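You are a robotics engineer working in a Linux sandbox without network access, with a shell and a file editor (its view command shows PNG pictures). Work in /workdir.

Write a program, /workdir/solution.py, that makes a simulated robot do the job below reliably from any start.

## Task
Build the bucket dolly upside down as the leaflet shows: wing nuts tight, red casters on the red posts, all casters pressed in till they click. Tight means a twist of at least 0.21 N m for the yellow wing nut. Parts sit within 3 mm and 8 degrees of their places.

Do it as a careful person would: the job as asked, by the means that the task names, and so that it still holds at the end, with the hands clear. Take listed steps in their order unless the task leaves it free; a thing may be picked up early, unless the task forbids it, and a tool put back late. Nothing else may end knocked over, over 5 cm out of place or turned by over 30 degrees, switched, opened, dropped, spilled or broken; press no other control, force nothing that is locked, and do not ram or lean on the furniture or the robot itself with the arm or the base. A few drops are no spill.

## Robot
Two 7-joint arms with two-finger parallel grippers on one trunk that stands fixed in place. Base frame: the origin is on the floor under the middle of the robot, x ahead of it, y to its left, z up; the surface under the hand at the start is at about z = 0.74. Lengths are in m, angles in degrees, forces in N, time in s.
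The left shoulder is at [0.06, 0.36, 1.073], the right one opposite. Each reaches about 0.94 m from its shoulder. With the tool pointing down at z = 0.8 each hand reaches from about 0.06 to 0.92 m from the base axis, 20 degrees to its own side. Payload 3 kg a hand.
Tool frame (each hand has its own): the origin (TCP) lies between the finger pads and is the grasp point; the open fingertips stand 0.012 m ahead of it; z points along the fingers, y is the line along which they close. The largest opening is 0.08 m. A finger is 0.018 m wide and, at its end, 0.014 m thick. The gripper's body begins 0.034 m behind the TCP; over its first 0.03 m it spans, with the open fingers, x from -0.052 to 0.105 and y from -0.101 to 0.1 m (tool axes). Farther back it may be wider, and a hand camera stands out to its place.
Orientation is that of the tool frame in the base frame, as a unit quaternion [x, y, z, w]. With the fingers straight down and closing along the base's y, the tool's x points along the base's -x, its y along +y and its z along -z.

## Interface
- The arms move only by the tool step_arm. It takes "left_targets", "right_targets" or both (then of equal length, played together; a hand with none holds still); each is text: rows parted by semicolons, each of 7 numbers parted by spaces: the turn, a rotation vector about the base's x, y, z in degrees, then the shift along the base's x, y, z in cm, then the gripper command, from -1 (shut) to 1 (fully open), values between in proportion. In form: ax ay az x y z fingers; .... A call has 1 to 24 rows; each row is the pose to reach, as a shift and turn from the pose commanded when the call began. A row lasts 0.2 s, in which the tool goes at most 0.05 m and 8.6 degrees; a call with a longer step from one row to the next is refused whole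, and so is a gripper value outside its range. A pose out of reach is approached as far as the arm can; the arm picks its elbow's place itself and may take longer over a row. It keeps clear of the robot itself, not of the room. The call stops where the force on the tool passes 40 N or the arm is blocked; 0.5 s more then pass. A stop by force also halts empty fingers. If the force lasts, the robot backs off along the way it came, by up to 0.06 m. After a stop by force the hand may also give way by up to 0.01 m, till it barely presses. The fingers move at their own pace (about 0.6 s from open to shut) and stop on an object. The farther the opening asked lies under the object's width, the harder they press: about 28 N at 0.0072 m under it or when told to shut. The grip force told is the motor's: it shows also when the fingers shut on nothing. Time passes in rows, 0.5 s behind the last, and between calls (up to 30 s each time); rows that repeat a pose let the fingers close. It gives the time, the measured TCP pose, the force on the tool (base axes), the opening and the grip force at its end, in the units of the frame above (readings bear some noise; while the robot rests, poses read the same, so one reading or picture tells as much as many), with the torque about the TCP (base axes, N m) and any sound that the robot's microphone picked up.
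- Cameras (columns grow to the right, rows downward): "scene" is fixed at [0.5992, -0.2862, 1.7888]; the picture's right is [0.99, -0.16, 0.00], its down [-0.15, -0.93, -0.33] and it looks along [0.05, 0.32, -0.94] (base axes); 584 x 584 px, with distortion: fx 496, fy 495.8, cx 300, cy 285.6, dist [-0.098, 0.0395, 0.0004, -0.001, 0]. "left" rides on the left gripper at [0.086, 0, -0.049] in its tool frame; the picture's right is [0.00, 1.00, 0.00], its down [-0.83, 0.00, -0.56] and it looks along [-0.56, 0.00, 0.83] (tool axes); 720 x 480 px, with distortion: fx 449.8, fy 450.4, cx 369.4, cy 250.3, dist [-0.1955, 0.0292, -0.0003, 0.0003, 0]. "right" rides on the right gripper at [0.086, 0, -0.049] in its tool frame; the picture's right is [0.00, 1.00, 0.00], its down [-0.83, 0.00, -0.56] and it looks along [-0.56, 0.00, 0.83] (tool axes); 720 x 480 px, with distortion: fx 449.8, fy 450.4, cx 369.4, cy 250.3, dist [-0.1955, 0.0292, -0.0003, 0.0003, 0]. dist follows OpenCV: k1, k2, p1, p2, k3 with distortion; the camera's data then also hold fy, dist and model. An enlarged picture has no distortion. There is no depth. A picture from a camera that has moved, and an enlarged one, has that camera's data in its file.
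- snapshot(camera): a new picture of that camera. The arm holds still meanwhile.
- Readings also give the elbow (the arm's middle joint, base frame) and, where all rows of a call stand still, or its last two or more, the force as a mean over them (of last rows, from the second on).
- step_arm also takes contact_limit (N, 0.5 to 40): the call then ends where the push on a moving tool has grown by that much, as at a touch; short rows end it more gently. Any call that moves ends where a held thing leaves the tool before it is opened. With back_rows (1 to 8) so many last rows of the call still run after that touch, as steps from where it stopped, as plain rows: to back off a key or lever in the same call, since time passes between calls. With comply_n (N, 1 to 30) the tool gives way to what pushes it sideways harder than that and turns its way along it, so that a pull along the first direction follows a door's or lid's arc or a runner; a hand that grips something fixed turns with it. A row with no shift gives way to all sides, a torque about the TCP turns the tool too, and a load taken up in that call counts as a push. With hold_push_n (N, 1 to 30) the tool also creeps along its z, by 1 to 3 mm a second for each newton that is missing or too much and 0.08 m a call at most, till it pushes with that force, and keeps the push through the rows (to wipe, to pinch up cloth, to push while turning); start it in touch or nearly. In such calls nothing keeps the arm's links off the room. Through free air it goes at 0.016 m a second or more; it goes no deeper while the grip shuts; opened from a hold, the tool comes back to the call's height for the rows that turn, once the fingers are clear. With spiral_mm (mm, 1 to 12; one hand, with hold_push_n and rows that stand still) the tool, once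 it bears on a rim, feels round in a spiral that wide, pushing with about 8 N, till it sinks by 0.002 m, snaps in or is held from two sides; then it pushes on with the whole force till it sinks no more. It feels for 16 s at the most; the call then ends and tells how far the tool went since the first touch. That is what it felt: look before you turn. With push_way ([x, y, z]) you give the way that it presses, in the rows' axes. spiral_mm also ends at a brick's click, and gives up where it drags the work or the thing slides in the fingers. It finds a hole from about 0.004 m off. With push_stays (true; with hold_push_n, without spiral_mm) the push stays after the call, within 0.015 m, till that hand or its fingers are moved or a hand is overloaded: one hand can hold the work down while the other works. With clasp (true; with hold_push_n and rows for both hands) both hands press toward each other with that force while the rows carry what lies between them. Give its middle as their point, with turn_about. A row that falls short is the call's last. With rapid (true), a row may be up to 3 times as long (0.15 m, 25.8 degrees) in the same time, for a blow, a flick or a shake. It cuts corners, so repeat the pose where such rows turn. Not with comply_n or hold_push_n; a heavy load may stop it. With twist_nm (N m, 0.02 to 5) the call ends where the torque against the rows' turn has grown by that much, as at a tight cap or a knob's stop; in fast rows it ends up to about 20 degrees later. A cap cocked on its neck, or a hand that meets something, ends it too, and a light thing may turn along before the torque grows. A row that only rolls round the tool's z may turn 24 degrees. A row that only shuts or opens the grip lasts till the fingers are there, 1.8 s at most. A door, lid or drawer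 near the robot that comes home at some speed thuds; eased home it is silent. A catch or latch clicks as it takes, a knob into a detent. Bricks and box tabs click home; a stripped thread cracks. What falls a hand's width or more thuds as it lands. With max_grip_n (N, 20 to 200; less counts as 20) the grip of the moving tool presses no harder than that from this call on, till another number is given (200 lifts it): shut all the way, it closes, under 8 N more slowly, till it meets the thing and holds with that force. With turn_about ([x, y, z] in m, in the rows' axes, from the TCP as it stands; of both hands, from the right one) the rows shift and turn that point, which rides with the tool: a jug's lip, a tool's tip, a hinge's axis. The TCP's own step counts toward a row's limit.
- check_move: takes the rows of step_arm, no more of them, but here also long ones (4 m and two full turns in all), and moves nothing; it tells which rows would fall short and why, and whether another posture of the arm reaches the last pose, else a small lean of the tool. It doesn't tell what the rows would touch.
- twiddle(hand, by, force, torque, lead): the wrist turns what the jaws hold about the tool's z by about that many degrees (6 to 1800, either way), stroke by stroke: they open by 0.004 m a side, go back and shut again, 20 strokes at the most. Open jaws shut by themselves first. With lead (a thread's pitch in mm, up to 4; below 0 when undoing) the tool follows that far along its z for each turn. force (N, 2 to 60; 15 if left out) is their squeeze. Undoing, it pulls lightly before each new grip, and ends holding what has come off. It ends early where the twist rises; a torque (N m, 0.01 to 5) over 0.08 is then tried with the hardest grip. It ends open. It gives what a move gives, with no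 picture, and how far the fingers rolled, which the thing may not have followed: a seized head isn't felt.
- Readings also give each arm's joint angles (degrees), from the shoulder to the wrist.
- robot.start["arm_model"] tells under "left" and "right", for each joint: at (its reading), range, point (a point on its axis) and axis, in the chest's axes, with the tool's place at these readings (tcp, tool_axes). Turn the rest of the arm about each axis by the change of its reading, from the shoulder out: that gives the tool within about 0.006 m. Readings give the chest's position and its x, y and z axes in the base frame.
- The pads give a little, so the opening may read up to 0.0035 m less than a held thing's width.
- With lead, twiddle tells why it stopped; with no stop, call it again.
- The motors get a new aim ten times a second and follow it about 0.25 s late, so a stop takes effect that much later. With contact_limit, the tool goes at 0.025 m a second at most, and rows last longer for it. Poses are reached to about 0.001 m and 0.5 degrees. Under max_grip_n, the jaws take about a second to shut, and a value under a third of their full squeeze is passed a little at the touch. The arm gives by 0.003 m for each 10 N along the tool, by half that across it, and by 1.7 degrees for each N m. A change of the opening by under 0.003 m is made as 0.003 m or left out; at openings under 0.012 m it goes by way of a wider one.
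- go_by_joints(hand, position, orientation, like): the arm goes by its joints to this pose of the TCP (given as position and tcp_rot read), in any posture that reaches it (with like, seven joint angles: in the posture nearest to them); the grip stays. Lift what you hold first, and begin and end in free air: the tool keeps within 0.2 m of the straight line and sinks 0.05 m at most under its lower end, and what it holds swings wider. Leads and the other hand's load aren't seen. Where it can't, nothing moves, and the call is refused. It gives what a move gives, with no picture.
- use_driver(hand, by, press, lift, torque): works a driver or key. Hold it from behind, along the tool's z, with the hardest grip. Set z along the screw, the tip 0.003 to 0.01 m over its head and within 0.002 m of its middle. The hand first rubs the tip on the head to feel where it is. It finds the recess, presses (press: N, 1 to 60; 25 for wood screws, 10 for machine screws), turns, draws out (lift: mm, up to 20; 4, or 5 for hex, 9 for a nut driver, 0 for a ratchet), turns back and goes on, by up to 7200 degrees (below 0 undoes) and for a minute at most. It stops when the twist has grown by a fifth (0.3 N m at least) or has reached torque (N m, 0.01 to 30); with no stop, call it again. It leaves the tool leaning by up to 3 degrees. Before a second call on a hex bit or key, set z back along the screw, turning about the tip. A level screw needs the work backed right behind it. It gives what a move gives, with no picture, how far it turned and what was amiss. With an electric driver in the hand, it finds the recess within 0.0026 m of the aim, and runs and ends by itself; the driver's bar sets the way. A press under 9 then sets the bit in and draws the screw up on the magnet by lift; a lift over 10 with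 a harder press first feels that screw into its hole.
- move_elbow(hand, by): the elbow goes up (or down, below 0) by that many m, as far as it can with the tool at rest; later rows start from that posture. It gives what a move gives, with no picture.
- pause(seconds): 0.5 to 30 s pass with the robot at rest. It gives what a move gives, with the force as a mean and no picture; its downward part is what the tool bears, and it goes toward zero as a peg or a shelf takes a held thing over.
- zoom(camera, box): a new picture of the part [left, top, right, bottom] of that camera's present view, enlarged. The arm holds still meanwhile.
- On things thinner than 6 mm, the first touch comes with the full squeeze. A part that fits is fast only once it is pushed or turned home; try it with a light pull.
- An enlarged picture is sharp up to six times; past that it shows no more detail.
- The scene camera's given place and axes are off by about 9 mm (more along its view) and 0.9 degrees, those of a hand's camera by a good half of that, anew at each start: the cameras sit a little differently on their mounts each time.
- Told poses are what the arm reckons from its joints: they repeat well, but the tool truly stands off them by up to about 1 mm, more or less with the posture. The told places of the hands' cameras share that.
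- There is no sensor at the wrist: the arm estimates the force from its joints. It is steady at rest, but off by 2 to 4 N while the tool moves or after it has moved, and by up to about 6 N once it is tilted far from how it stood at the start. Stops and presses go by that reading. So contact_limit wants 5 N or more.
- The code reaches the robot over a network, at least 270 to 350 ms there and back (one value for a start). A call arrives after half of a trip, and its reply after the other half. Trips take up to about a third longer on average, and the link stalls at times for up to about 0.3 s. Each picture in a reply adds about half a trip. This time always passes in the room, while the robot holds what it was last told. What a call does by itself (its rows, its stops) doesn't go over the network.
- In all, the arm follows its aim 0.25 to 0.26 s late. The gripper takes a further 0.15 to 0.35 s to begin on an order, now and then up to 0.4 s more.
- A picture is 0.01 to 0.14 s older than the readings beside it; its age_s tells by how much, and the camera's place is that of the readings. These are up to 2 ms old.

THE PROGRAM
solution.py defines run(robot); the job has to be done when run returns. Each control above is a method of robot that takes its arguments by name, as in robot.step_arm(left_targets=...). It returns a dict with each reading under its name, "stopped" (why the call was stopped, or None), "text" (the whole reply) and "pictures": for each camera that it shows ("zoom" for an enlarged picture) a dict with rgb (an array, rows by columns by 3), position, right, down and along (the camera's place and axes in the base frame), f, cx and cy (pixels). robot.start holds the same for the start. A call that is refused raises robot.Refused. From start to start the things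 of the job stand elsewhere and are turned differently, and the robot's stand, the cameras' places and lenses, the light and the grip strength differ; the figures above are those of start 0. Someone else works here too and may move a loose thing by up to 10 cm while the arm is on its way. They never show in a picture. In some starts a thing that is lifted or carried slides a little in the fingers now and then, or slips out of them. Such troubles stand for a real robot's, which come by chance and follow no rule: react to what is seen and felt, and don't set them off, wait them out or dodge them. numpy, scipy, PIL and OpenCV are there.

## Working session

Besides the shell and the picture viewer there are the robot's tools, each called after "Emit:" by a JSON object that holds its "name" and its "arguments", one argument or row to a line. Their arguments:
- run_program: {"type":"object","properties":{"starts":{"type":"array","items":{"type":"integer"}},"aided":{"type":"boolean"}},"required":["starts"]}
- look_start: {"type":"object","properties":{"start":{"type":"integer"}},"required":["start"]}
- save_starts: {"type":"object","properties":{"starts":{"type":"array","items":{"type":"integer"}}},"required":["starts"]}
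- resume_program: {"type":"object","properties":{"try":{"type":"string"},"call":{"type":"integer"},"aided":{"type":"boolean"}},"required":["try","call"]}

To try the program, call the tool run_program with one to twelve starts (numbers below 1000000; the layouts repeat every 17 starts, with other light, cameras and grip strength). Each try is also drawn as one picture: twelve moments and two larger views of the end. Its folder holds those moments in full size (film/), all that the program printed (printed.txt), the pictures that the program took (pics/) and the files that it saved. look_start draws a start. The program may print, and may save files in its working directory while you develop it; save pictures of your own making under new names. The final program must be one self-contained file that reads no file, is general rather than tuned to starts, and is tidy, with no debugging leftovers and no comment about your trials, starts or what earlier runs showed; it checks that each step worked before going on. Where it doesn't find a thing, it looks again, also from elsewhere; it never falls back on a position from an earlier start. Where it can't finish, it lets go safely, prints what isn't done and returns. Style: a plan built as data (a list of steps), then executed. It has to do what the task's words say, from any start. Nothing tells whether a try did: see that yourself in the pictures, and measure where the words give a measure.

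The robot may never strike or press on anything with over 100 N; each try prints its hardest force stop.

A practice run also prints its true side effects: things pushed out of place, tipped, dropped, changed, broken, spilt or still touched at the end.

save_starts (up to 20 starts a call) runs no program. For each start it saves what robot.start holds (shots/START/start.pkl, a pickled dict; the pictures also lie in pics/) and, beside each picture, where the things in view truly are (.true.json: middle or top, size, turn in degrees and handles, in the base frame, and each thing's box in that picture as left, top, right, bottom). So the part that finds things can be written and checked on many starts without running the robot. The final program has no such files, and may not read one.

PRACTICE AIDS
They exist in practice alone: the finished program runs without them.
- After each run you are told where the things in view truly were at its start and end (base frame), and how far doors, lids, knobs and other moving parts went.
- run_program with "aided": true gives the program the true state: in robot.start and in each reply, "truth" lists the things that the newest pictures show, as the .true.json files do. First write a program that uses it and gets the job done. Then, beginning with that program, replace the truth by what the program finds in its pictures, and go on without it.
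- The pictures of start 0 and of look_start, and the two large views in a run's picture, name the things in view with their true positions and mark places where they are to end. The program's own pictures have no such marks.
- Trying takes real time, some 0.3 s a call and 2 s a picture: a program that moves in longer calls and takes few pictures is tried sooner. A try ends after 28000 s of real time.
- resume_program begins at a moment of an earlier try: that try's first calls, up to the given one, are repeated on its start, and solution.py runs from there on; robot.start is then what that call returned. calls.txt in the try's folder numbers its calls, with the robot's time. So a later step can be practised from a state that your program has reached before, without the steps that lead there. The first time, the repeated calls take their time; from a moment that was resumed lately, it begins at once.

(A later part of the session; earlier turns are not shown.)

```bash
cd /workdir; sed -n 291,560p src/j_*.py
```

```text
            seen = target.anchor is not world.base or world.pin_base(target.seat, view, self.hand(arm)) or quality > 0.33
            if not seen:
                self.refind_base(arm, 0.15)
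            tool = target.at @ turned @ inverse(load.within)
            place = place._replace(tool=tool) if near(tool, place.tool, 2.5 * MM, 2) else self.planner.choose_place(load, finish)
            if seen and near(arm.pose, place.hover, 0.015, 12):
                return place
        raise Trouble(f"the looks don't settle on a place for the {load.kind}")

    def lower(self, place):
        """Lowers the held part onto its spot or into its seat, and makes sure that it is in."""
        load, arm, seat = self.load, self.load.arm, place.target.seat
        above, low = (shift(z=height) @ place.tool for height in (seat.mouth + 4 * MM, self.planner.lowest(load, place)))
        arm.follow(straight(arm.pose, place.hover) + straight(place.hover, above, 0.008) + [above])
        if place.target.anchor is None:
            arm.feel(low, 6)
            return
        arm.home_in(above)
        hindered, caster = arm.feel(low) > 2.5 * MM, load.kind.endswith("caster")

        def on_rim():
            return arm.pose[2, 3] - place.tool[2, 3] > seat.mouth - 3 * MM

        if on_rim() and (load.fumbles or not caster):
            arm.play([STILL] * 3, hold_push_n=8, spiral_mm=4, push_way=[0, 0, -1])
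        if hindered and caster and not on_rim():
            self.settle_load(arm.look())
        local = inverse(place.target.at) @ arm.pose @ load.within
        if on_rim() or hindered and caster and (length(local[:2, 3]) > 4 * MM or tilt(local) > 7):
            raise Trouble(f"the {load.kind} doesn't go into its place")

    def put(self, finish):
        """Sets the held part into a seat or down on a free spot, lets go, and looks where it is."""
        world, load, arm = self.world, self.load, self.load.arm
        place = self.hover_over_place(finish)
        seat, heard = place.target.seat, arm.snaps
        self.lower(place)
        held = arm.pose @ load.within
        part = Thing(load.kind, shift(z=place.target.at[2, 3] + seat.rests_at - held[2, 3]) @ held)
        world.loose.append(part)
        self.load = None
        self.let_go(arm, load.width)
        part = self.inspect(arm, part)
        if seat.kind == part.kind and world.sits(seat, part.at):
            world.forget(part)
            world.built[seat] = Seated(part.kind, part.at, world.base)
            self.done.discard(seat)
            if seat in CASTER_SEATS and arm.snaps > heard:
                self.done.add(seat)

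    def gather(self, rounds):
        """Brings the farthest parts nearer while nothing on the base is in the arm's way."""
        def far(part):
            return self.planner.remoteness(part.core) > FAR

        self.planner.outlooks.clear()
        if not self.load and not self.planner.can_pick([part for part in self.world.loose if far(part)]):
            self.done.add(rounds[0])
            return
        if not self.load:
            self.fetch(far)
        self.put(finish=False)

    def fill(self, seats):
        """Moves one part a stage on toward one of the seats."""
        kinds = {seat.kind for seat in seats if seat in self.world.open_seats(seat.kind)}
        if not kinds:
            raise Trouble("the part beneath isn't in place")
        self.planner.outlooks.clear()
        if not self.load:
            if not any(part.kind in kinds for part in self.world.loose):
                self.hunt(kinds)
            self.fetch(lambda part: part.kind in kinds)
        self.put(finish=True)

    # ------------------------------------------------------------ making things fast

    def seated(self, seat):
        if seat not in self.world.built:
            raise Trouble(f"{seat.name} isn't in place")
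        return self.world.built[seat]

    def over_nut(self, arm, nut, yaw, end_yaw):
        """Turns the open hand, clear above the nut, to a new yaw, and lowers it round the nut."""
        arm.opening = NUT_OPENING
        if abs(end_yaw - yaw) > 1:
            arm.play(arm.roll_steps(0, end_yaw - yaw, NUT_OPENING))
        clear = pose(pointing(end_yaw), nut.at[:3, 3] + (NUT_HOLD + NUT_CLEAR) * Z)
        arm.follow(straight(arm.pose, clear) + [clear])
        if arm.feel(shift(z=-NUT_CLEAR) @ clear) > 3 * MM:
            raise Trouble("the fingers met the nut's wings")
        arm.grip(0)
        if not 0.011 < arm.width < 0.019:
            raise Trouble("the nut isn't in the fingers as meant")

    @staticmethod
    def spin_nut(arm, degrees, strokes):
        """Runs the held nut down its thread, stroke by stroke."""
        sink = PITCH * degrees / 360
        for left in range(strokes - 1, -1, -1):
            rows = arm.roll_steps(0, -degrees, 0, (-MM, -MM - sink)) + [(-degrees * Z, -sink * Z, NUT_OPENING)]
            if left:
                rows += arm.roll_steps(-degrees, 0, NUT_OPENING, (-sink, -sink)) + [(np.zeros(3), -sink * Z, 0.0)]
            arm.play(rows)

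    @staticmethod
    def wrench_nut(arm, degrees):
        """Turns the held nut while pressing the base to the table; tells whether its twist rose."""
        push = dict(hold_push_n=float(np.clip(0.6 * arm.squeeze, 17, 21)))
        arm.play([STILL] * 4, **push)
        stiff = arm.play(arm.roll_steps(0, -degrees, 0, rate=12), twist_nm=0.3, **push)
        if stiff:
            arm.play(arm.roll_steps(0, -14, 0, rate=3), twist_nm=0.5, **push)
        arm.grip(NUT_OPENING)
        return stiff

    def tighten(self, seats):
        """Screws a wing nut down till it stops the wrist and its wings have been dragged against the fingers."""
        world, seat = self.world, seats[0]
        nut = self.seated(seat)
        arm, low, high = self.planner.turning_room(nut, nut.at[:3, 3] + NUT_HOLD * Z, NUT_OPENING)
        middle, stiff = (low + high) / 2, False
        start = high - (high - heading(nut.at[:3, 0])) % 180
        self.travel(arm, pose(pointing(start), nut.at[:3, 3] + (NUT_HOLD + 0.04) * Z), NUT_OPENING)
        for _ in range(14):
            before = world.base.at
            self.inspect(arm, nut)
            gap = nut.on_base[2, 3] - seat.at[2, 3]
            if gap > 4 * MM and not world.sits(seat, nut.at):
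                world.forget(nut)
                world.loose.append(Thing("nut", nut.at))
                raise Trouble(f"{seat.name} isn't on its stud")
            yaw = middle + wrapped(yaw_and_lean(arm.pose)[0] - middle)
            lag = wrapped(heading(nut.at[:3, 0]) - yaw, 180)
            if gap < 1.2 * MM and (stiff and 18 < lag < 55 or turn_between(before, world.base.at) > 12):
                self.done.add(seat)
                return
            start = high - (high - heading(nut.at[:3, 0])) % 180
            self.over_nut(arm, nut, yaw, start)
            if gap < 1.7 * MM:
                stiff = self.wrench_nut(arm, min(start - low - 10, 270))
            elif start - 180 < low:
                self.spin_nut(arm, start - low - 10, 1)
            else:
                self.spin_nut(arm, 180, int(np.clip((gap - 1.1 * MM) / (PITCH / 2), 1, 6)))
            held = np.maximum(arm.pose[:3, 3] - NUT_HOLD * Z, (0, -1, (world.base.at @ seat.at)[2, 3]))
            world.base.at = shift(*(held - nut.at[:3, 3])[:2]) @ world.base.at
            nut.at = pose(turn(Z, yaw_and_lean(arm.pose)[0] + 28 * stiff), held)
            arm.play([(np.zeros(3), height * Z, NUT_OPENING) for height in (0.022, 0.044)])
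        raise Trouble(f"{seat.name} doesn't get tight")

    @staticmethod
    def bear_down(arm, touch):
        """Pushes down from just over the touching pose, a little harder each time, till it clicks or is too hard."""
        heard, idle, depth = arm.snaps, arm.force[2], -6 * MM
        for step in [14 * MM] + [2 * MM] * 10:
            depth += step
            arm.play([(np.zeros(3), -step * share * Z, 0.0) for share in np.linspace(0, 1, int(step / (2.5 * MM)) + 2)[1:]])
            if arm.snaps > heard or arm.force[2] - idle > 30 or arm.pose[2, 3] < touch[2, 3] - 6 * MM:
                break
        arm.play([(np.zeros(3), (depth + 8 * MM) * share * Z, 0.0) for share in (0.5, 1)])

    def press(self, seats):
        """Presses a caster into its socket with the shut fingertips till it clicks."""
        seat = seats[0]
        pick = self.close_in(lambda: self.planner.choose_touch(self.seated(seat)))
        arm, heard = pick.arm, pick.arm.snaps
        arm.go(shift(z=6 * MM) @ pick.tool, 0.01)
        try:
            self.bear_down(arm, pick.tool)
        except Trouble:
            if arm.snaps == heard:
                raise
        if arm.snaps == heard:
            raise Trouble(f"{seat.name} doesn't click")
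        self.done.add(seat)
        arm.go(shift(z=8 * MM) @ pick.tool @ shift(z=-0.04), 0.015)

    def final_check(self, _):
        self.survey()
        self.done.add("the whole")

    # ------------------------------------------------------------ after trouble

    def recover(self):
        """Gets the hands clear. A held part stays held for another attempt; else everything is looked at anew."""
        self.planner.failures += [self.planner.latest] * (self.planner.latest is not None)
        self.planner.latest = None
        holder = self.load and self.load.arm
        if holder:
            holder.grip(0)
            self.load.fumbles += 1
            if holder.width < 1.5 * MM:
                self.load = None
        if not self.load or self.load.fumbles > 2:
            self.done.discard("the parts")
        for arm in self.arms:
            if self.load and arm is holder:
                arm.go(arm.raised(arm.pose, arm.pose[2, 3] + 0.03), 0.01)
            elif arm.pose[2, 3] < TABLE + 0.2:
                arm.grip(arm.width + 2 * FINGER_SLACK if arm.opening == 0 and arm.width > 1.5 * MM else arm.opening)
                arm.go(arm.pose @ shift(z=-0.05), 0.015)

    def leave(self):
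        """Lets go of what is held and takes the hands away."""
        if self.load:
            self.put(finish=False)
        for arm in self.arms:
            self.park(arm)


# ---------------------------------------------------------------- the plan

Step = namedtuple("Step", "name action items record attempts optional", defaults=[False])


def make_plan(job):
    """Each step acts on those of its items that aren't yet in its record."""
    done, built = job.done, job.world.built
    return [Step("find the base and the table", job.overview, ["the table"], done, 6),
            Step("calibrate the hands' cameras", job.calibrate, job.arms, done, 8),
            Step("find the parts", job.survey, ["the parts"], done, 60),
            Step("bring far parts nearer", job.gather, ["the far parts"], done, 7, optional=True),
            Step("draw the base within reach", job.draw_near, ["the base's place"], done, 6, optional=True),
            Step("bring the other far parts nearer", job.gather, ["the other far parts"], done, 5, optional=True),
            Step("lay the brace over the studs", job.fill, BRACE_SEATS, built, 14),
            Step("set the wing nuts on the studs", job.fill, NUT_SEATS, built, 26),
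            *(Step(f"tighten {seat.name}", job.tighten, [seat], done, 7) for seat in NUT_SEATS),
            Step("drop the sockets into the posts", job.fill, SOCKET_SEATS, built, 32),
            Step("stand the casters in the sockets, red on red", job.fill, CASTER_SEATS, built, 44),
            *(Step(f"press {seat.name} in till it clicks", job.press, [seat], done, 4, optional=True) for seat in CASTER_SEATS),
            Step("look the dolly over", job.final_check, ["the whole"], done, 2, optional=True)]


def items_left(step):
    return [item for item in step.items if item not in step.record]


def attempt(robot, name, action, *arguments):
    try:
        action(*arguments)
        return True
    except (Trouble, robot.Refused) as trouble:
        print(f"{name}: {trouble}")
        return False


def run(robot):
    job = Job(robot)
    plan, used = make_plan(job), Counter()
    while True:
        step = next((step for step in plan if items_left(step) and (used[step.name] < step.attempts or not step.optional)), None)
        if step is None or used[step.name] == step.attempts:
            break
        used[step.name] += 1
        if not attempt(robot, step.name, step.action, items_left(step)):
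            attempt(robot, "get clear", job.recover)
    if not attempt(robot, "take the hands away", job.leave):
        attempt(robot, "get clear", job.recover)
        attempt(robot, "take the hands away", job.leave)
    undone = [step.name for step in plan if items_left(step) and step.items[0] in SEATS]
    print("Not done: " + "; ".join(undone) if undone else "The dolly is built.")
```

```bash
cd /workdir; cat dev/wrap.py; cat dev/common.py; cat dev/sub.py; cat dev/lg.sh; cat dev/t18.py | head -30; sed -n 1,40p dev/t30.py
```

```text
# ======== dev wrapper
import pickle, time, os, sys, traceback
_T0 = time.time(); _LOG = open("log.txt", "a")
def log(*a):
    _LOG.write(" ".join(str(x) for x in a) + "\n"); _LOG.flush()
def _d(T): return f"{(T[:3,3]*1000).round(1).tolist()} yaw {heading(T[:3,0]):.1f} tilt {tilt(T):.1f}"
def _td(a, T):
    y, l = yaw_and_lean(T); p = a.posture(T)
    return f"{a.name[0]} ({T[0,3]:.3f},{T[1,3]:.3f},{T[2,3]:.3f}) lean {length(l):.0f}@{heading(l):.0f} tw {p.twist:.0f} bend {p.bend:.0f} sl {p.slack*1e3:.0f}"
class _Robot:
    def __init__(s, r, n): s.r, s.n, s.Refused, s.start, s.t, s.truth, s.pic = r, n, r.Refused, dict(r.start), 0, None, 0
    def __getattr__(s, name):
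        def call(**k):
            s.n += 1
            try: out = getattr(s.r, name)(**k)
            except s.r.Refused as e: log(f"    #{s.n} {name} REFUSED {e}"); raise
            s.t = out.get("time_s", s.t); s.truth = out.get("truth") or s.truth
            h = next((h for h in ("left", "right") if h + "_targets" in k), k.get("hand"))
            if h:
                o = {a: b for a, b in k.items() if "targets" not in a and a not in("position", "orientation")}
                if o or out.get("stopped") or out.get("heard") or VERBOSE or abs(out[h+'_ft_force'][2]) > 9:
                    log(f"    #{s.n} {name[:4]} {h[0]} {k.get(h+'_targets','').count(';')+1} {o} {(out.get('stopped') or '')[:110]} {out.get('heard') or ''} p {out[h+'_position']} yaw {yaw_and_lean(pose(Rotation.from_quat(out[h+'_tcp_rot']).as_matrix()))[0]:.1f} F {out[h+'_ft_force']} Tz {out[h+'_ft_torque'][2]} w {out[h+'_width']}" + (f" J {out[h+'_joint angles']}" if name[:4] == "go_b" else ""))
                if "out of reach" in out["text"] or "spiral_mm" in k: log("      TEXT", out["text"][:500].replace("\n", " | "))
            if out.get("pictures"): log(f"    #{s.n} {name} {k}")
            return out
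        return call
def _err(job, kind, at):
    T = job.robot.truth
    if not T: return ""
    c = apply(at, SHAPES[kind].middle); T = [t for t in T if t["name"].endswith(kind)]
    if not T: return ""
    t = min(T, key=lambda t: length(t["centre"] - c)); return f"err {((c - t['centre'])*1e3).round(1).tolist()} t{t['tilt']}"
def _hook(cls, name, after):
    f = getattr(cls, name)
    def g(self, *a, **k):
        t = time.process_time(); r = f(self, *a, **k); after(self, a, r, time.process_time() - t); return r
    setattr(cls, name, g)
_pick = lambda s, a, r, t: log(f"  pick {r.thing.kind} c{r.cost:.1f} w{(r.width or 0)*1e3:.0f}/{r.opening*1e3:.0f} {_td(r.arm, r.tool)} part {_d(r.thing.at)} [{t:.0f}s]")
for _n in ("choose_pick", "choose_handle", "choose_touch"): _hook(Planner, _n, _pick)
_hook(Planner, "choose_place", lambda s, a, r, t: log(f"  place {r.target.seat.name} c{r.cost:.1f} {_td(a[0].arm, r.tool)} t{tilt(r.target.at):.0f} [{t:.0f}s]"))
_hook(Planner, "base_shift", lambda s, a, r, t: log("  shift", r))
_hook(Planner, "turning_room", lambda s, a, r, t: log("  room", r[0].name, round(r[1]), round(r[2])))
_hook(Planner, "route", lambda s, a, r, t: r is None and log("  NO ROUTE", _td(a[0], a[0].pose), _td(a[0], a[1])))
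_hook(World, "review", lambda s, a, r, t: log("  review", " ".join(f"{k.kind[:8]}:{q:.2f}" for k, q in r.items()), "| base", _d(s.base.at), f"[{t:.0f}s]"))
_hook(World, "seek", lambda s, a, r, t: a[2] and log("  seek", a[0], a[2], [(p.core * 1e3).round().tolist() + [round(tilt(p.at))] for p in r], f"[{t:.0f}s]"))
_hook(World, "look_in_seat", lambda s, a, r, t: a[0] in s.built and log("  found in seat", a[0].name, _d(s.built[a[0]].on_base)))
_hook(World, "pin_base", lambda s, a, r, t: a[0] in CASTER_SEATS and log("  pin", r, _d(s.base.at)))
_hook(World, "sits", lambda s, a, r, t: log("  sits", a[0].name, r, _d(inverse(s.base.at @ a[0].at) @ a[1])))
def _insp(s, a, r, t):
    v = a[0].last_view; s.world.block_view(v, r.core, r.shape.radius, s.hand(a[0]))
    log(f"  seen {r.kind} q {likeness(r.shape, r.at, v):.2f} {_d(r.at)} {_err(s, r.kind, r.at)} hand yaw {yaw_and_lean(a[0].pose)[0]:.1f}"); _snap(s, v, [(r.shape, r.at), (s.world.base.shape, s.world.base.at)])
_hook(Job, "inspect", _insp)
_hook(Arm, "look", lambda s, a, r, t: setattr(s, "last_view", r))
_hook(Job, "calibrate", lambda s, a, r, t: log("  mount", six_of(a[0][0].camera.mount).round(4), _d(s.world.base.at), "cast", a[0][0].camera.cast.round(2), s.scene.cast.round(2)))
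_hook(Arm, "grip", lambda s, a, r, t: a[0] == 0 and log(f"    shut w {s.width} F {s.force.tolist()}"))
_hook(Job, "grasp", lambda s, a, r, t: log(f"  grasped w {a[0].arm.width} f {a[0].arm.squeeze} joints {a[0].arm.joints.round().tolist()}"))
_sl = Job.settle_load
def _sl2(s, v):
    l = s.load; b = l.within; os.makedirs("held", exist_ok=True); pickle.dump((l.kind, b, l.arm.width), open(f"held/{s.robot.n}.pkl", "wb")); _sl(s, v); at = l.arm.pose @ l.within; d = six_of(l.within @ inverse(b)); v.blockers = l.arm.fingers()
    log(f"  held q {likeness(SHAPES[l.kind], at, v):.2f} turn {np.degrees(d[:3]).round(1).tolist()} shift {((l.within-b)[:3,3]*1e3).round(1).tolist()} {_err(s, l.kind, at)} joints {l.arm.joints.round().tolist()}"); _snap(s, v, [(SHAPES[l.kind], at)])
Job.settle_load = _sl2
def _snap(job, v, items):
    im = v.rgb[:, :, ::-1].copy(); os.makedirs("ov", exist_ok=True)
    for sh, at in items:
        px = v.pixels(apply(at, sh.points[sh.seen_edges(apply(inverse(at), v.eye))[0]]))
        for p in px[v.inside(px)]: cv2.circle(im, (int(p[0] * 16), int(p[1] * 16)), 8, (0, 255, 0), -1, cv2.LINE_AA, 4)
    cv2.imwrite(f"ov/{job.robot.n:04}.jpg", im)
def _state(job):
    w, name = job.world, lambda x: x.name if isinstance(x, (Seat, Arm, Camera)) else x
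    return dict(n=job.robot.n, done=[name(x) for x in job.done], mounts=[c.mount for c in (job.arms[0].camera, job.arms[1].camera, job.scene)],
                casts=[c.cast for c in (job.arms[0].camera, job.arms[1].camera, job.scene)],
                arms=[{k: v for k, v in vars(a).items() if k not in ("robot", "camera", "last_view", "parking", "ready")} for a in job.arms],
                base=w.base and w.base.at, trays=[(t.kind, t.at) for t in w.trays], loose=[(t.kind, t.at) for t in w.loose],
                built=[(s.name, t.on_base) for s, t in w.built.items()], maps=w.ground is not None and (np.packbits(w.table), np.packbits(w.bulky), np.float16(w.ground - TABLE)),
                load=job.load and (job.load.arm.name, job.load.kind, job.load.within, job.load.width))
def _restore(job, s):
    w = job.world; names = {x.name: x for x in SEATS + job.arms + [job.scene]}
    job.done |= {names.get(x, x) for x in s["done"]}
    for c, m in zip((job.arms[0].camera, job.arms[1].camera, job.scene), s["mounts"]): c.mount = m
    for c, m in zip((job.arms[0].camera, job.arms[1].camera, job.scene), s.get("casts", [])): c.cast = m
    for a, v in zip(job.arms, s["arms"]): vars(a).update(v)
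    w.base = Thing("base", s["base"]); w.trays = [Thing(*t) for t in s["trays"]]; w.loose = [Thing(*t) for t in s["loose"]]
    for n, at in s["built"]: w.built[names[n]] = Seated(names[n].kind, w.base.at @ at, w.base)
    w.table, w.bulky = (np.unpackbits(m)[:np.prod(ROOM.size)].reshape(ROOM.size) for m in s["maps"][:2]); w.ground = np.float32(s["maps"][2]) + np.float32(TABLE)
    if s["load"]: job.load = Load(names[s["load"][0]], *s["load"][1:])
_plan, _attempt, _run, _JOB = make_plan, attempt, run, []
def make_plan(job):
    _JOB.append(job)
    if RESUME: _restore(job, RESUME)
    return [s for s in _plan(job) if not any(s.name.startswith(k) for k in SKIP)]
class _Stop(BaseException): pass
def attempt(robot, name, action, *a):
    import gzip
    job = _JOB[0]; os.makedirs("st", exist_ok=True); pickle.dump(_state(job), gzip.open(f"st/{robot.n}.gz", "wb", 1))
    if (STOP and name.startswith(STOP)) or len(_TROUBLES) > MAX_TROUBLES: raise _Stop
    log(f"== {name} [call {robot.n}, t {robot.t:.0f}, real {time.time()-_T0:.0f}, cpu {time.process_time():.0f}]")
    def act(*a):
        try: action(*a)
        except (Trouble, robot.Refused) as e: log("  TROUBLE", e); _TROUBLES.append(e); raise
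    return _attempt(robot, name, act, *a)
_TROUBLES = []
def run(robot):
    global RESUME
    import gzip
    if RESUME: RESUME = pickle.load(gzip.open("/workdir/runs/" + RESUME))
    r = _Robot(robot, RESUME["n"] if RESUME else 0)
    if RESUME:
        for h in ("left", "right"): r.start.update({f"{h}_{k}": v for k, v in dict(tcp_rot=[0,1,0,0], position=[.6,0,1], width=.08, gripper_force=0, ft_force=[0,0,0]).items()}, **{h + "_joint angles": [0]*7})
    try: _run(r)
    except _Stop: log("stopped")
    except Exception: log(traceback.format_exc()); raise
    log(f"end [call {r.n}, t {r.t:.0f}, real {time.time()-_T0:.0f}, cpu {time.process_time():.0f}]")
import pickle,glob,os,sys,time
for _f in sorted(glob.glob('/workdir/src/[a-j]_*.py')): exec(compile(open(_f).read(),_f,'exec'))
from mont import mont
class Cam0:
    def __init__(s): s.cast=np.zeros(2); s.mount=np.eye(4); s.shake=ARM_ERROR
def loadview(path,cam):
    p=pickle.load(open(path+'.pkl','rb')); p['rgb']=cv2.imread(path+'.png')[:,:,::-1].copy()
    v=View(p,cam); v.meta=p; v.name=path.split('/')[-1]; return v
def overlay(v,items,scale=2,crop=True,found=None):
    im=cv2.resize(v.rgb[:,:,::-1],None,fx=scale,fy=scale,interpolation=cv2.INTER_CUBIC); allp=[]
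    for sh,at in items:
        i,o=sh.seen_edges(apply(inverse(at),v.eye)); P=apply(at,sh.points[i])
        px=(v.pixels(P)+.5)*scale-.5; ok=v.inside(px/scale)
        allp.append(px[ok])
        for p in px[ok]: cv2.circle(im,(int(p[0]*16),int(p[1]*16)),12,(0,255,0),-1,cv2.LINE_AA,4)
    if crop and sum(len(a) for a in allp):
        a=np.vstack(allp); lo=np.maximum(a.min(0)-25,0).astype(int); hi=(a.max(0)+25).astype(int); im=im[lo[1]:hi[1],lo[0]:hi[0]]
    return np.ascontiguousarray(im)
def fitsize(im,w=580,h=440):
    s=min(w/im.shape[1],h/im.shape[0]); return cv2.resize(im,None,fx=s,fy=s,interpolation=cv2.INTER_AREA if s<1 else cv2.INTER_CUBIC)
np.set_printoptions(precision=4,suppress=True,linewidth=200)
def basepose(t): return pose(turn(Z,t['yaw']),[*t['centre'][:2],.74])@shift(0,-.0128,0)
CAL=[12,12,10,8,6,5,4,4,3,3,2,2,1.5,1.5]
def dataset(d):
    class D: pass
    D.cams={k:Camera(k,ARM_ERROR) for k in 'lrs'}
    D.v={os.path.basename(f)[:-4]:None for f in glob.glob(d+'/*.pkl')}
    for n in D.v: D.v[n]=loadview(d+'/'+n,D.cams[n[0] if n[1] in 'bt' and n[0] in 'lr' else 's'])
    D.truth=D.v['full'].meta['truth']; return D
def desc(T): return f"{(T[:3,3]*1000).round(1)} yaw {heading(T[:3,0]):.2f}"
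def fk(m,q):
    T=np.eye(4); out=[]
    for p,a,at,v in zip(m['point'],m['axis'],m['at'],q):
        p=np.array(p)+[0,0,1.073]; out.append((apply(T,p),T[:3,:3]@a)); T=T@shift(*p)@spin(unit(a),v-at)@shift(*-p)
    return out,T@pose(np.array(m['tool_axes']).T,np.array(m['tcp'])+[0,0,1.073])
import json
def runview(path,cam):
    j=json.load(open(path+'.json')); j['rgb']=cv2.imread(path+'.png')[:,:,::-1].copy()
    if 'fx' in j and 'f' not in j: j['f']=j['fx']
    return View(j,cam)
import gzip,re
def picfile(run,call):
    L=[l.split() for l in open(f'/workdir/runs/{run}/calls.txt')]; k=[int(l[0]) for l in L if l[-1] in('snapshot','zoom')]
    F=sorted(f[:-4] for f in glob.glob(f'/workdir/runs/{run}/pics/*.png') if not os.path.basename(f).startswith('000'))
    M=[int(m) for m in re.findall(r'#(\d+) (?:snapshot|zoom)',open(f'/workdir/runs/{run}/log.txt').read())]
    return F[len(F)-len(M)+M.index(call)]
def state(run,call):
    n=max(int(os.path.basename(f)[:-3]) for f in glob.glob(f'/workdir/runs/{run}/st/*.gz') if int(os.path.basename(f)[:-3])<=call)
    return pickle.load(gzip.open(f'/workdir/runs/{run}/st/{n}.gz'))
def callview(run,call):
    f=picfile(run,call); name=f.split('_')[-1]; s=state(run,call)
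    cam=Camera(name,ARM_ERROR if name in('left','right') else spread(.02,.1)); cam.mount=s['mounts'][{'left':0,'right':1}.get(name,2)]; cam.cast=s.get('casts',np.zeros((3,2)))[{'left':0,'right':1}.get(name,2)]
    return runview(f,cam)
def sub(f,a,b,n=1):
    f='/workdir/'+f; s=open(f).read(); assert s.count(a)>=1,(f,a); open(f,'w').write(s.replace(a,b) if n==0 else s.replace(a,b,n))
#!/bin/bash
# lg.sh run from_call to_call [grep -v pattern]
awk -v a=${2:-0} -v b=${3:-99999} '{ if (match($0,/#[0-9]+/)) n=substr($0,RSTART+1,RLENGTH-1)+0; else if (match($0,/call [0-9]+/)) n=substr($0,RSTART+5,RLENGTH-5)+0; if (n>=a && n<=b) print }' /workdir/runs/$1/log.txt | sed "s/; the commanded pose is now the measured one//; s/'contact_limit'/cl/; s/stopped in row/STOP/" | grep -v "zoom\|snapshot\|go_b . 1 {'hand': '[a-z]*', 'like'" | grep -v "${4:-XXXX}" | cut -c1-${W:-210}
from common import *
S=pickle.load(open('/workdir/shots/0/start.pkl','rb'))
class Fake:
    start={f'{h}_{k}':v for h in('left','right') for k,v in dict(tcp_rot=[0,1,0,0],position=[.6,0,1],width=.08,gripper_force=0,ft_force=[0,0,0]).items()}
    for h in('left','right'): start[h+'_joint angles']=[0]*7
A={h[0]:Arm(Fake,h) for h in('left','right')}; M={h[0]:S['arm_model'][h] for h in('left','right')}
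def swivel(h,q):
    J,T=fk(M[h],q); s=J[0][0]; e=J[3][0]; w=J[4][0]; a=unit(w-s); up=unit(Z-a[2]*a); side=np.cross(a,up); d=e-s
    return np.degrees(np.arctan2(d@side,d@up)),J,T
if __name__=='__main__':
  for run in sys.argv[1:]:
    h=None
    for l in open(f'/workdir/runs/{run}/log.txt'):
        m=re.match(r'\s+(pick|place) .* ([lr]) \(',l)
        if m: h=m[2]
        m=re.search(r'joints (\[.*\])',l)
        if m:
            q=json.loads(m[1]); sw,J,T=swivel(h,q); p=A[h].posture(T); y,le=yaw_and_lean(T)
            rel=wrapped(heading(le)-heading(T[:3,3]-A[h].shoulder))
            print(h,f"lean {length(le):3.0f} rel {rel:5.0f} tw {p.twist:5.0f} sl {p.slack*1e3:4.0f} swivel {sw:5.0f} hinge err {angle_between(J[5][1],p.hinge):4.0f} hz {J[5][1][2]:5.2f} model {p.hinge[2]:5.2f} wrist dz {(J[4][0][2]-p.wrist[2])*1e3:4.0f}",q)
from t22 import *
for run in ('024_start104','020_start5','024_start116','021_start12'):
    L=open(f'/workdir/runs/{run}/log.txt').read(); calls=[int(m) for m in re.findall(r'#(\d+) (?:snapshot|zoom)',L)]
    first=min([int(os.path.basename(f)[:-3]) for f in glob.glob(f'/workdir/runs/{run}/st/*.gz') if int(os.path.basename(f)[:-3])>26])
    W=world_at(run,first); s=state(run,first); cams={}
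    for call in calls[:9]:
        v=callview(run,call); n=v.camera.name; c=cams.setdefault(n,v.camera); c.mount=s['mounts'][{'left':0,'right':1}.get(n,2)]; v.camera=c
        W.base.balance(v,.4 if n!='scene' else .5)
        if n=='scene': print(c.cast,end=' '); W.trays[0].balance(v,1)
    print(run,{n:c.cast.round(2) for n,c in cams.items()})
    if run=='024_start104':
      for call in (57,66,75):
        v=callview(run,call); v.camera.cast=cams['left'].cast; W=world_at(run,call-1); t=[x for x in W.loose if x.kind=='brace'][0]; arm=Arm(Fake,'left'); arm.pose=v.told@inverse(CAMERA_IN_TOOL); arm.width=.045
        R=W.review(v,arm.fingers()); print({k.kind:round(q,2) for k,q in R.items()},v.camera.cast)
```

```bash
cd /workdir; grep -n "^==\|TROUBLE" runs/027_start128/log.txt | cut -c1-170 | head -60; ls runs/027_start128/st | tr '\n' ' '
```

```text
1:== find the base and the table [call 0, t 0, real 0, cpu 1]
5:== calibrate the hands' cameras [call 5, t 12, real 23, cpu 5]
12:== calibrate the hands' cameras [call 14, t 34, real 75, cpu 11]
19:== find the parts [call 25, t 62, real 127, cpu 16]
29:== bring far parts nearer [call 31, t 75, real 225, cpu 44]
36:  TROUBLE the part is no longer there
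37:== get clear [call 34, t 113, real 316, cpu 61]
38:== find the parts [call 36, t 117, real 320, cpu 61]
43:== bring far parts nearer [call 42, t 124, real 352, cpu 72]
62:== bring far parts nearer [call 57, t 178, real 448, cpu 87]
63:== draw the base within reach [call 57, t 178, real 448, cpu 87]
76:== bring the other far parts nearer [call 67, t 201, real 496, cpu 90]
77:== lay the brace over the studs [call 67, t 201, real 496, cpu 90]
96:== set the wing nuts on the studs [call 83, t 237, real 570, cpu 96]
114:== set the wing nuts on the studs [call 97, t 267, real 637, cpu 106]
132:== set the wing nuts on the studs [call 111, t 296, real 701, cpu 115]
143:  TROUBLE stopped in row 21 (left hand): the held thing left the tool; the commanded pose is now the measured one
144:== get clear [call 118, t 317, real 734, cpu 116]
147:== find the parts [call 121, t 320, real 739, cpu 117]
153:== set the wing nuts on the studs [call 126, t 326, real 776, cpu 131]
159:  TROUBLE no grasp brings the nut to its seat
160:== get clear [call 129, t 354, real 815, cpu 138]
161:== find the parts [call 131, t 359, real 821, cpu 139]
166:== set the wing nuts on the studs [call 136, t 364, real 848, cpu 149]
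176:  TROUBLE no grasp brings the nut to its seat
177:== get clear [call 142, t 396, real 891, cpu 156]
178:== find the parts [call 144, t 400, real 896, cpu 156]
183:== set the wing nuts on the studs [call 149, t 405, real 924, cpu 166]
192:  TROUBLE the nut isn't in the fingers as meant
193:== get clear [call 155, t 437, real 967, cpu 172]
195:== find the parts [call 157, t 440, real 971, cpu 172]
201:== set the wing nuts on the studs [call 162, t 444, real 1005, cpu 190]
211:  TROUBLE the nut isn't in the fingers as meant
212:== get clear [call 168, t 484, real 1053, cpu 197]
213:== find the parts [call 170, t 488, real 1059, cpu 197]
218:== set the wing nuts on the studs [call 176, t 495, real 1086, cpu 207]
230:  TROUBLE stopped in row 11 (right hand): the held thing left the tool; the commanded pose is now the measured one
231:== get clear [call 184, t 534, real 1140, cpu 219]
234:== find the parts [call 187, t 538, real 1144, cpu 219]
240:== set the wing nuts on the studs [call 192, t 542, real 1168, cpu 228]
246:  TROUBLE the nut isn't where it was
247:== get clear [call 195, t 563, real 1191, cpu 234]
248:== find the parts [call 197, t 569, real 1197, cpu 234]
254:== set the wing nuts on the studs [call 202, t 574, real 1226, cpu 250]
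275:== set the wing nuts on the studs [call 216, t 636, real 1332, cpu 280]
300:  TROUBLE the nut isn't where it was
301:== get clear [call 236, t 701, real 1456, cpu 304]
302:== find the parts [call 238, t 707, real 1461, cpu 304]
309:== set the wing nuts on the studs [call 245, t 719, real 1500, cpu 319]
319:  TROUBLE the nut isn't in the fingers as meant
320:== get clear [call 251, t 762, real 1556, cpu 334]
321:== find the parts [call 253, t 765, real 1561, cpu 334]
326:== set the wing nuts on the studs [call 259, t 772, real 1591, cpu 345]
348:== set the wing nuts on the studs [call 276, t 835, real 1691, cpu 364]
356:  TROUBLE the nut isn't in the fingers as meant
357:== get clear [call 281, t 850, real 1716, cpu 371]
358:== find the parts [call 283, t 854, real 1720, cpu 371]
363:== set the wing nuts on the studs [call 288, t 858, real 1743, cpu 382]
385:== set the wing nuts on the studs [call 305, t 925, real 1857, cpu 405]
406:== set the wing nuts on the studs [call 320, t 969, real 1949, cpu 425]
0.gz 111.gz 118.gz 121.gz 126.gz 129.gz 131.gz 136.gz 14.gz 142.gz 144.gz 149.gz 155.gz 157.gz 162.gz 168.gz 170.gz 176.gz 184.gz 187.gz 192.gz 195.gz 197.gz 202.gz 216.gz 236.gz 238.gz 245.gz 25.gz 251.gz 253.gz 259.gz 276.gz 281.gz 283.gz 288.gz 305.gz 31.gz 320.gz 322.gz 327.gz 331.gz 335.gz 34.gz 36.gz 42.gz 5.gz 57.gz 67.gz 83.gz 97.gz 
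```

```bash
cd /workdir; W=200 dev/lg.sh 027_start128 111 340 "review\|seek [bsrg]" | head -150; cat dev/t22.py | head -20
```

```text
  seen nut q 0.83 [642.6, -169.2, 787.7] yaw -2.4 tilt 0.3  hand yaw -92.6
  sits wing nut 3 True [0.5, 0.1, 6.6] yaw 90.3 tilt 0.3
== set the wing nuts on the studs [call 111, t 296, real 701, cpu 115]
  pick nut c4.6 w30/39 l (0.682,0.219,0.768) lean 10@-175 tw -122 bend 48 sl 128 part [679.7, 219.1, 743.8] yaw 94.0 tilt 0.2 [0s]
  seen nut q 0.91 [678.1, 218.5, 743.6] yaw 94.0 tilt 0.6  hand yaw -176.4
  pick nut c3.1 w30/39 l (0.681,0.219,0.768) lean 11@-176 tw -122 bend 49 sl 127 part [678.1, 218.5, 743.6] yaw 94.0 tilt 0.6 [0s]
    #115 step l 7 {cl: 8.0}   p [0.6797, 0.2188, 0.7675] yaw -175.9 F [0.8, 0.3, -1.2] Tz -0.17 w 0.039
    shut w 0.0293 F [0.9, 0.2, -1.2]
  grasped w 0.0293 f 38.5 joints [-13.0, 50.0, 29.0, 96.0, -25.0, 52.0, -149.0]
  place wing nut 1 c1.9 l (0.730,-0.121,0.805) lean 10@-33 tw 48 bend 52 sl 12 t0 [0s]
    #118 step l 21 {} STOP 21 (left hand): the held thing left the tool  p [0.7291, -0.1219, 0.8365] yaw -32.4 F [1.3, -0.2, -0.4] Tz -0.05 w 0.0
  TROUBLE STOP 21 (left hand): the held thing left the tool
== get clear [call 118, t 317, real 734, cpu 116]
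    shut w 0.0 F [1.3, -0.3, -0.4]
    shut w 0.0 F [1.3, -0.3, -0.3]
== find the parts [call 121, t 320, real 739, cpu 117]
  seek nut 1 [[688.0, -79.0, 787.0, 84]] [4s]
== set the wing nuts on the studs [call 126, t 326, real 776, cpu 131]
  pick nut c21.0 w30/36 l (0.690,-0.080,0.801) lean 10@10 tw 21 bend 43 sl 59 part [684.4, -74.3, 786.0] yaw 38.6 tilt 83.7 [5s]
  seen nut q 0.81 [684.7, -73.2, 783.9] yaw 40.0 tilt 88.0  hand yaw -67.5
  TROUBLE no grasp brings the nut to its seat
== get clear [call 129, t 354, real 815, cpu 138]
== find the parts [call 131, t 359, real 821, cpu 139]
== set the wing nuts on the studs [call 136, t 364, real 848, cpu 149]
  pick nut c24.2 w30/36 r (0.694,-0.087,0.800) lean 33@89 tw 103 bend 39 sl 131 part [684.9, -74.1, 784.5] yaw 38.8 tilt 85.1 [4s]
  seen nut q 0.78 [684.8, -74.1, 787.8] yaw 39.8 tilt 85.9  hand yaw -81.4
  pick nut c19.3 w30/36 r (0.691,-0.079,0.802) lean 7@19 tw -45 bend 31 sl 137 part [684.8, -74.1, 787.8] yaw 39.8 tilt 85.9 [0s]
  seen nut q 0.85 [684.9, -74.0, 784.9] yaw 38.7 tilt 92.5  hand yaw 114.8
  TROUBLE no grasp brings the nut to its seat
== get clear [call 142, t 396, real 891, cpu 156]
== find the parts [call 144, t 400, real 896, cpu 156]
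== set the wing nuts on the studs [call 149, t 405, real 924, cpu 166]
  pick nut c24.7 w30/36 r (0.695,-0.088,0.800) lean 37@96 tw 101 bend 47 sl 119 part [684.3, -74.0, 785.3] yaw 39.2 tilt 90.3 [5s]
  seen nut q 0.79 [684.7, -74.1, 786.3] yaw 39.1 tilt 91.6  hand yaw -79.3
  pick nut c22.2 w30/36 r (0.694,-0.086,0.801) lean 30@87 tw 107 bend 37 sl 133 part [684.7, -74.1, 786.3] yaw 39.1 tilt 91.6 [0s]
    #154 step r 7 {cl: 8.0}   p [0.6937, -0.0858, 0.7998] yaw -81.9 F [0.4, 0.1, -1.4] Tz 0.27 w 0.0363
    shut w 0.0 F [0.3, -0.1, -1.2]
  TROUBLE the nut isn't in the fingers as meant
== get clear [call 155, t 437, real 967, cpu 172]
    shut w 0.0 F [0.3, -0.1, -1.2]
== find the parts [call 157, t 440, real 971, cpu 172]
  seek nut 1 [[690.0, -70.0, 786.0, 73]] [6s]
== set the wing nuts on the studs [call 162, t 444, real 1005, cpu 190]
  pick nut c16.2 w30/37 l (0.702,-0.070,0.794) lean 17@9 tw -74 bend 36 sl 67 part [684.1, -69.8, 784.4] yaw 85.5 tilt 73.2 [6s]
  seek nut 1 [[690.0, -69.0, 786.0, 92]] [0s]
  seen nut q 0.69 [684.1, -68.5, 786.3] yaw 86.8 tilt 92.3  hand yaw -170.1
  pick nut c14.9 w30/37 l (0.698,-0.070,0.793) lean 5@94 tw -87 bend 62 sl 23 part [684.1, -68.5, 786.3] yaw 86.8 tilt 92.3 [0s]
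    #167 step l 7 {cl: 8.0}   p [0.6981, -0.0706, 0.7934] yaw -168.7 F [-0.1, 1.5, 0.6] Tz -0.02 w 0.0359
    shut w 0.0207 F [0.6, 0.7, 4.7]
  TROUBLE the nut isn't in the fingers as meant
== get clear [call 168, t 484, real 1053, cpu 197]
== find the parts [call 170, t 488, real 1059, cpu 197]
== set the wing nuts on the studs [call 176, t 495, real 1086, cpu 207]
  pick nut c18.3 w30/37 r (0.697,-0.073,0.794) lean 5@160 tw 55 bend 50 sl 90 part [683.0, -71.2, 785.5] yaw 84.7 tilt 87.2 [5s]
  seen nut q 0.86 [683.4, -70.9, 783.4] yaw 84.6 tilt 87.0  hand yaw 10.3
  pick nut c16.8 w30/37 r (0.698,-0.072,0.792) lean 5@160 tw 55 bend 49 sl 90 part [683.4, -70.9, 783.4] yaw 84.6 tilt 87.0 [0s]
    #181 step r 7 {cl: 8.0}   p [0.6977, -0.0728, 0.7913] yaw 10.3 F [0.5, 0.2, -0.1] Tz 0.1 w 0.0371
    shut w 0.0296 F [0.3, 0.2, -0.3]
  grasped w 0.0296 f 37.9 joints [22.0, 50.0, 2.0, 85.0, 3.0, 49.0, 11.0]
  place a free spot c15.6 r (0.544,0.180,0.755) lean 10@-0 tw -75 bend 34 sl 92 t90 [6s]
    #184 step r 13 {} STOP 11 (right hand): the held thing left the tool  p [0.6225, 0.0504, 0.8255] yaw 93.8 F [-0.9, -0.8, 0.2] Tz -0.08 w 0.0
  TROUBLE STOP 11 (right hand): the held thing left the tool
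== get clear [call 184, t 534, real 1140, cpu 219]
    shut w 0.0 F [-0.6, -1.2, -0.3]
    shut w 0.0 F [-0.6, -1.2, -0.3]
== find the parts [call 187, t 538, real 1144, cpu 219]
  seek nut 1 [[601.0, 95.0, 750.0, 0]] [1s]
== set the wing nuts on the studs [call 192, t 542, real 1168, cpu 228]
  pick nut c11.9 w16/25 l (0.601,0.095,0.765) lean 0@-131 tw -17 bend 28 sl 195 part [600.6, 94.7, 744.0] yaw 91.6 tilt 0.1 [4s]
  seek nut 1 [] [1s]
  TROUBLE the nut isn't where it was
== get clear [call 195, t 563, real 1191, cpu 234]
== find the parts [call 197, t 569, real 1197, cpu 234]
  seek nut 1 [[598.0, 90.0, 763.0, 147]] [5s]
== set the wing nuts on the studs [call 202, t 574, real 1226, cpu 250]
  pick nut c18.6 w4/13 l (0.599,0.069,0.763) lean 5@-143 tw -21 bend 33 sl 177 part [598.6, 93.1, 768.1] yaw -84.7 tilt 147.0 [7s]
  seek nut 1 [[600.0, 91.0, 760.0, 146]] [2s]
  seen nut q 0.64 [599.6, 94.5, 765.2] yaw -76.4 tilt 146.0  hand yaw -87.0
  pick nut c19.0 w4/13 l (0.603,0.071,0.763) lean 24@-95 tw -53 bend 29 sl 188 part [599.6, 94.5, 765.2] yaw -76.4 tilt 146.0 [1s]
    #207 step l 7 {cl: 8.0}   p [0.6032, 0.0724, 0.763] yaw -79.5 F [1.5, 0.9, -0.9] Tz -0.03 w 0.0129
    shut w 0.0031 F [1.6, 0.9, -1.0]
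  grasped w 0.0031 f 37.9 joints [-2.0, 44.0, 28.0, 115.0, 14.0, 20.0, -75.0]
  place a free spot c8.5 l (0.558,0.164,0.761) lean 24@-80 tw -61 bend 22 sl 259 t146 [6s]
  held q 0.71 turn [-0.9, 24.0, 0.5] shift [-1.3, 0.2, -1.2]  joints [-16.0, 32.0, 35.0, 134.0, 28.0, 10.0, -78.0]
  place a free spot c6.5 l (0.559,0.161,0.756) lean 24@-80 tw -61 bend 21 sl 256 t169 [0s]
    #213 step l 2 {cl: 6}   p [0.5583, 0.1607, 0.7692] yaw -64.4 F [0.4, 0.3, -0.4] Tz 0.19 w 0.0031
  seek nut 1 [[557.0, 161.0, 753.0, 179]] [2s]
  seen nut q 0.96 [557.0, 161.3, 758.6] yaw 113.8 tilt 179.3  hand yaw -64.3
== set the wing nuts on the studs [call 216, t 636, real 1332, cpu 280]
  pick nut c21.6 w30/36 l (0.551,0.160,0.755) lean 1@-82 tw 74 bend 19 sl 265 part [557.0, 161.3, 758.6] yaw 113.8 tilt 179.3 [6s]
  seen nut q 0.92 [557.4, 161.1, 758.0] yaw 112.8 tilt 179.3  hand yaw 8.8
  pick nut c21.0 w30/36 l (0.552,0.160,0.754) lean 1@-42 tw 74 bend 18 sl 265 part [557.4, 161.1, 758.0] yaw 112.8 tilt 179.3 [1s]
    #220 step l 7 {cl: 8.0}   p [0.5514, 0.1602, 0.7544] yaw 7.8 F [0.4, 0.6, 0.0] Tz -0.11 w 0.0363
    shut w 0.0289 F [0.3, 0.6, 0.0]
  grasped w 0.0289 f 38.2 joints [27.0, 32.0, -4.0, 129.0, 7.0, 18.0, 25.0]
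  place a free spot c6.0 l (0.544,0.179,0.755) lean 1@138 tw 74 bend 19 sl 274 t179 [6s]
  held q 0.64 turn [-1.1, 34.8, 0.1] shift [-1.5, -0.3, 3.4]  joints [26.0, 26.0, -5.0, 133.0, 5.0, 22.0, 24.0]
  place a free spot c29.1 l (0.849,0.224,0.758) lean 55@-74 tw 107 bend 56 sl 26 t90 [0s]
  held q 0.91 turn [-2.0, -32.8, -13.2] shift [1.0, 0.6, -3.3]  joints [-5.0, 70.0, 11.0, 61.0, 60.0, 52.0, 64.0]
  place a free spot c12.1 l (0.779,0.220,0.761) lean 55@31 tw -0 bend 38 sl 109 t123 [0s]
  held q 0.86 turn [-0.1, 0.3, -0.4] shift [-0.2, -0.0, 0.1]  joints [54.0, 65.0, -50.0, 96.0, -56.0, 7.0, -57.0]
    #233 step l 4 {cl: 6}   p [0.7797, 0.2203, 0.763] yaw -149.8 F [-2.5, 2.1, 2.8] Tz -0.55 w 0.0285
  seek nut 1 [] [1s]
  TROUBLE the nut isn't where it was
== get clear [call 236, t 701, real 1456, cpu 304]
== find the parts [call 238, t 707, real 1461, cpu 304]
  seek nut 1 [[775.0, 209.0, 762.0, 118]] [4s]
== set the wing nuts on the studs [call 245, t 719, real 1500, cpu 319]
  pick nut c20.1 w16/23 l (0.775,0.208,0.765) lean 15@130 tw -66 bend 69 sl 25 part [779.8, 212.5, 764.8] yaw -91.1 tilt 118.2 [7s]
  seek nut 1 [[776.0, 212.0, 751.0, 93]] [1s]
  seen nut q 0.90 [771.4, 207.7, 751.0] yaw 131.0 tilt 92.6  hand yaw -129.3
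  pick nut c16.4 w30/36 l (0.778,0.213,0.761) lean 6@156 tw -80 bend 58 sl 44 part [771.4, 207.7, 751.0] yaw 131.0 tilt 92.6 [5s]
    #250 step l 7 {cl: 8.0}   p [0.7775, 0.2133, 0.761] yaw -138.3 F [1.0, 0.9, -0.4] Tz -0.02 w 0.0355
    shut w 0.0203 F [0.9, 2.3, 5.9]
  TROUBLE the nut isn't in the fingers as meant
== get clear [call 251, t 762, real 1556, cpu 334]
== find the parts [call 253, t 765, real 1561, cpu 334]
== set the wing nuts on the studs [call 259, t 772, real 1591, cpu 345]
  pick nut c17.2 w30/36 l (0.782,0.217,0.761) lean 6@56 tw 103 bend 44 sl 70 part [771.6, 208.7, 749.6] yaw 132.1 tilt 84.7 [5s]
  seen nut q 0.83 [771.9, 208.4, 750.7] yaw 130.5 tilt 86.3  hand yaw 40.9
  pick nut c15.3 w30/36 l (0.783,0.218,0.759) lean 6@-137 tw 94 bend 54 sl 49 part [771.9, 208.4, 750.7] yaw 130.5 tilt 86.3 [0s]
    #264 step l 7 {cl: 8.0}   p [0.7831, 0.2187, 0.7595] yaw 42.1 F [0.2, 1.2, -1.4] Tz 0.07 w 0.0363
    shut w 0.0285 F [0.2, 1.1, -1.4]
  grasped w 0.0285 f 37.9 joints [13.0, 61.0, -4.0, 70.0, 10.0, 54.0, 46.0]
  place a free spot c13.4 l (0.744,0.142,0.759) lean 10@-15 tw -131 bend 27 sl 111 t90 [7s]
  held q 0.87 turn [-12.9, 6.0, -0.3] shift [0.5, 0.4, -0.6]  joints [-10.0, 56.0, 32.0, 90.0, -44.0, 37.0, -152.0]
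  place a free spot c8.1 l (0.684,0.125,0.760) lean 9@135 tw 25 bend 50 sl 101 t96 [0s]
  held q 0.87 turn [-0.4, -0.7, 0.0] shift [-0.4, -0.1, 0.2]  joints [15.0, 47.0, 8.0, 89.0, -12.0, 54.0, -17.0]
    #273 step l 4 {cl: 6}   p [0.6842, 0.1256, 0.7601] yaw -44.5 F [0.2, 1.4, -0.7] Tz -0.18 w 0.0285
  seen nut q 0.83 [671.9, 136.6, 750.9] yaw 45.9 tilt 88.3  hand yaw -44.5
== set the wing nuts on the studs [call 276, t 835, real 1691, cpu 364]
  pick nut c16.7 w30/36 l (0.682,0.128,0.765) lean 11@36 tw 38 bend 29 sl 150 part [671.9, 136.6, 750.9] yaw 45.9 tilt 88.3 [5s]
  seen nut q 0.88 [672.3, 136.9, 750.6] yaw 45.6 tilt 88.3  hand yaw -44.8
  pick nut c16.1 w30/36 l (0.683,0.128,0.765) lean 10@35 tw 36 bend 29 sl 149 part [672.3, 136.9, 750.6] yaw 45.6 tilt 88.3 [0s]
    #280 step l 7 {cl: 8.0}   p [0.6823, 0.1283, 0.7649] yaw -44.7 F [-0.3, 1.4, 0.7] Tz -0.07 w 0.0355
    shut w 0.0215 F [-0.3, 1.7, 1.1]
  TROUBLE the nut isn't in the fingers as meant
== get clear [call 281, t 850, real 1716, cpu 371]
== find the parts [call 283, t 854, real 1720, cpu 371]
== set the wing nuts on the studs [call 288, t 858, real 1743, cpu 382]
  pick nut c18.9 w30/36 r (0.684,0.128,0.764) lean 10@64 tw 122 bend 43 sl 36 part [672.4, 137.7, 751.3] yaw 44.9 tilt 93.0 [6s]
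  seen nut q 0.87 [672.3, 137.2, 750.5] yaw 46.0 tilt 87.4  hand yaw -44.2
  pick nut c15.5 w30/36 r (0.682,0.127,0.759) lean 3@-17 tw 130 bend 57 sl 15 part [672.3, 137.2, 750.5] yaw 46.0 tilt 87.4 [0s]
    #293 step r 7 {cl: 8.0}   p [0.6816, 0.1271, 0.7584] yaw -44.7 F [-0.1, 0.2, 0.7] Tz 0.02 w 0.0359
    shut w 0.0285 F [-0.1, 0.2, 0.5]
  grasped w 0.0285 f 38.3 joints [42.0, 72.0, -6.0, 49.0, 4.0, 57.0, 82.0]
  place a free spot c15.9 r (0.545,0.171,0.756) lean 0@-180 tw -72 bend 44 sl 78 t90 [7s]
  held q 0.93 turn [-11.8, 3.0, 1.3] shift [0.0, 0.3, -1.1]  joints [26.0, 58.0, 29.0, 81.0, -33.0, 49.0, -100.0]
  place a free spot c6.2 r (0.554,0.172,0.755) lean 0@-120 tw 62 bend 45 sl 71 t93 [0s]
  held q 0.68 turn [-0.0, -0.2, -0.4] shift [-0.0, -0.2, 0.1]  joints [43.0, 53.0, 6.0, 80.0, -6.0, 48.0, 20.0]
from common import *
from t18 import Fake
def world_at(run,call):
    s=state(run,call); w=World(); names={x.name:x for x in SEATS}
    w.base = Thing("base", s["base"]); w.trays = [Thing(*t) for t in s["trays"]]; w.loose = [Thing(*t) for t in s["loose"]]
    for n, at in s["built"]: w.built[names[n]] = Seated(names[n].kind, w.base.at @ at, w.base)
    w.table, w.bulky = (np.unpackbits(m)[:np.prod(ROOM.size)].reshape(ROOM.size) for m in s["maps"][:2]); w.ground = np.float32(s["maps"][2]) + np.float32(TABLE)
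    return w
if __name__=='__main__':
  ims=[]
  for call in (180,186,192,231,237,275):
    w=world_at('020_start5',call); v=callview('020_start5',call); a=Arm(Fake,'left'); a.pose=v.told@inverse(CAMERA_IN_TOOL); a.width=.05
    w.base.at=pose(turn(Z,-177),(.683,-.098,.7393)); w.block_view(v,w.base.core,w.base.shape.radius,a.fingers())
    print(call,'share',share_in_sight(w.base,v),edge_tally(w.base.shape,w.base.at,v))
    ims.append(overlay(v,[(w.base.shape,w.base.at)]+[(t.shape,t.at) for s,t in w.built.items() if s in SOCKET_SEATS],1,False))
    for s,t in w.built.items():
        if s in SOCKET_SEATS and w.in_sight(t,v,a.fingers())>.1:
            home=w.base.at@s.at; at=fit(t.shape,home,[v],COARSE,spread(.02,(3,3,1))); print('   ',s.name,round(w.in_sight(t,v,a.fingers()),2),((at-home)[:3,3]*1e3).round(1),round(likeness(t.shape,at,v),2),np.round(edge_tally(t.shape,at,v)))
  mont(ims,3,.9)
```

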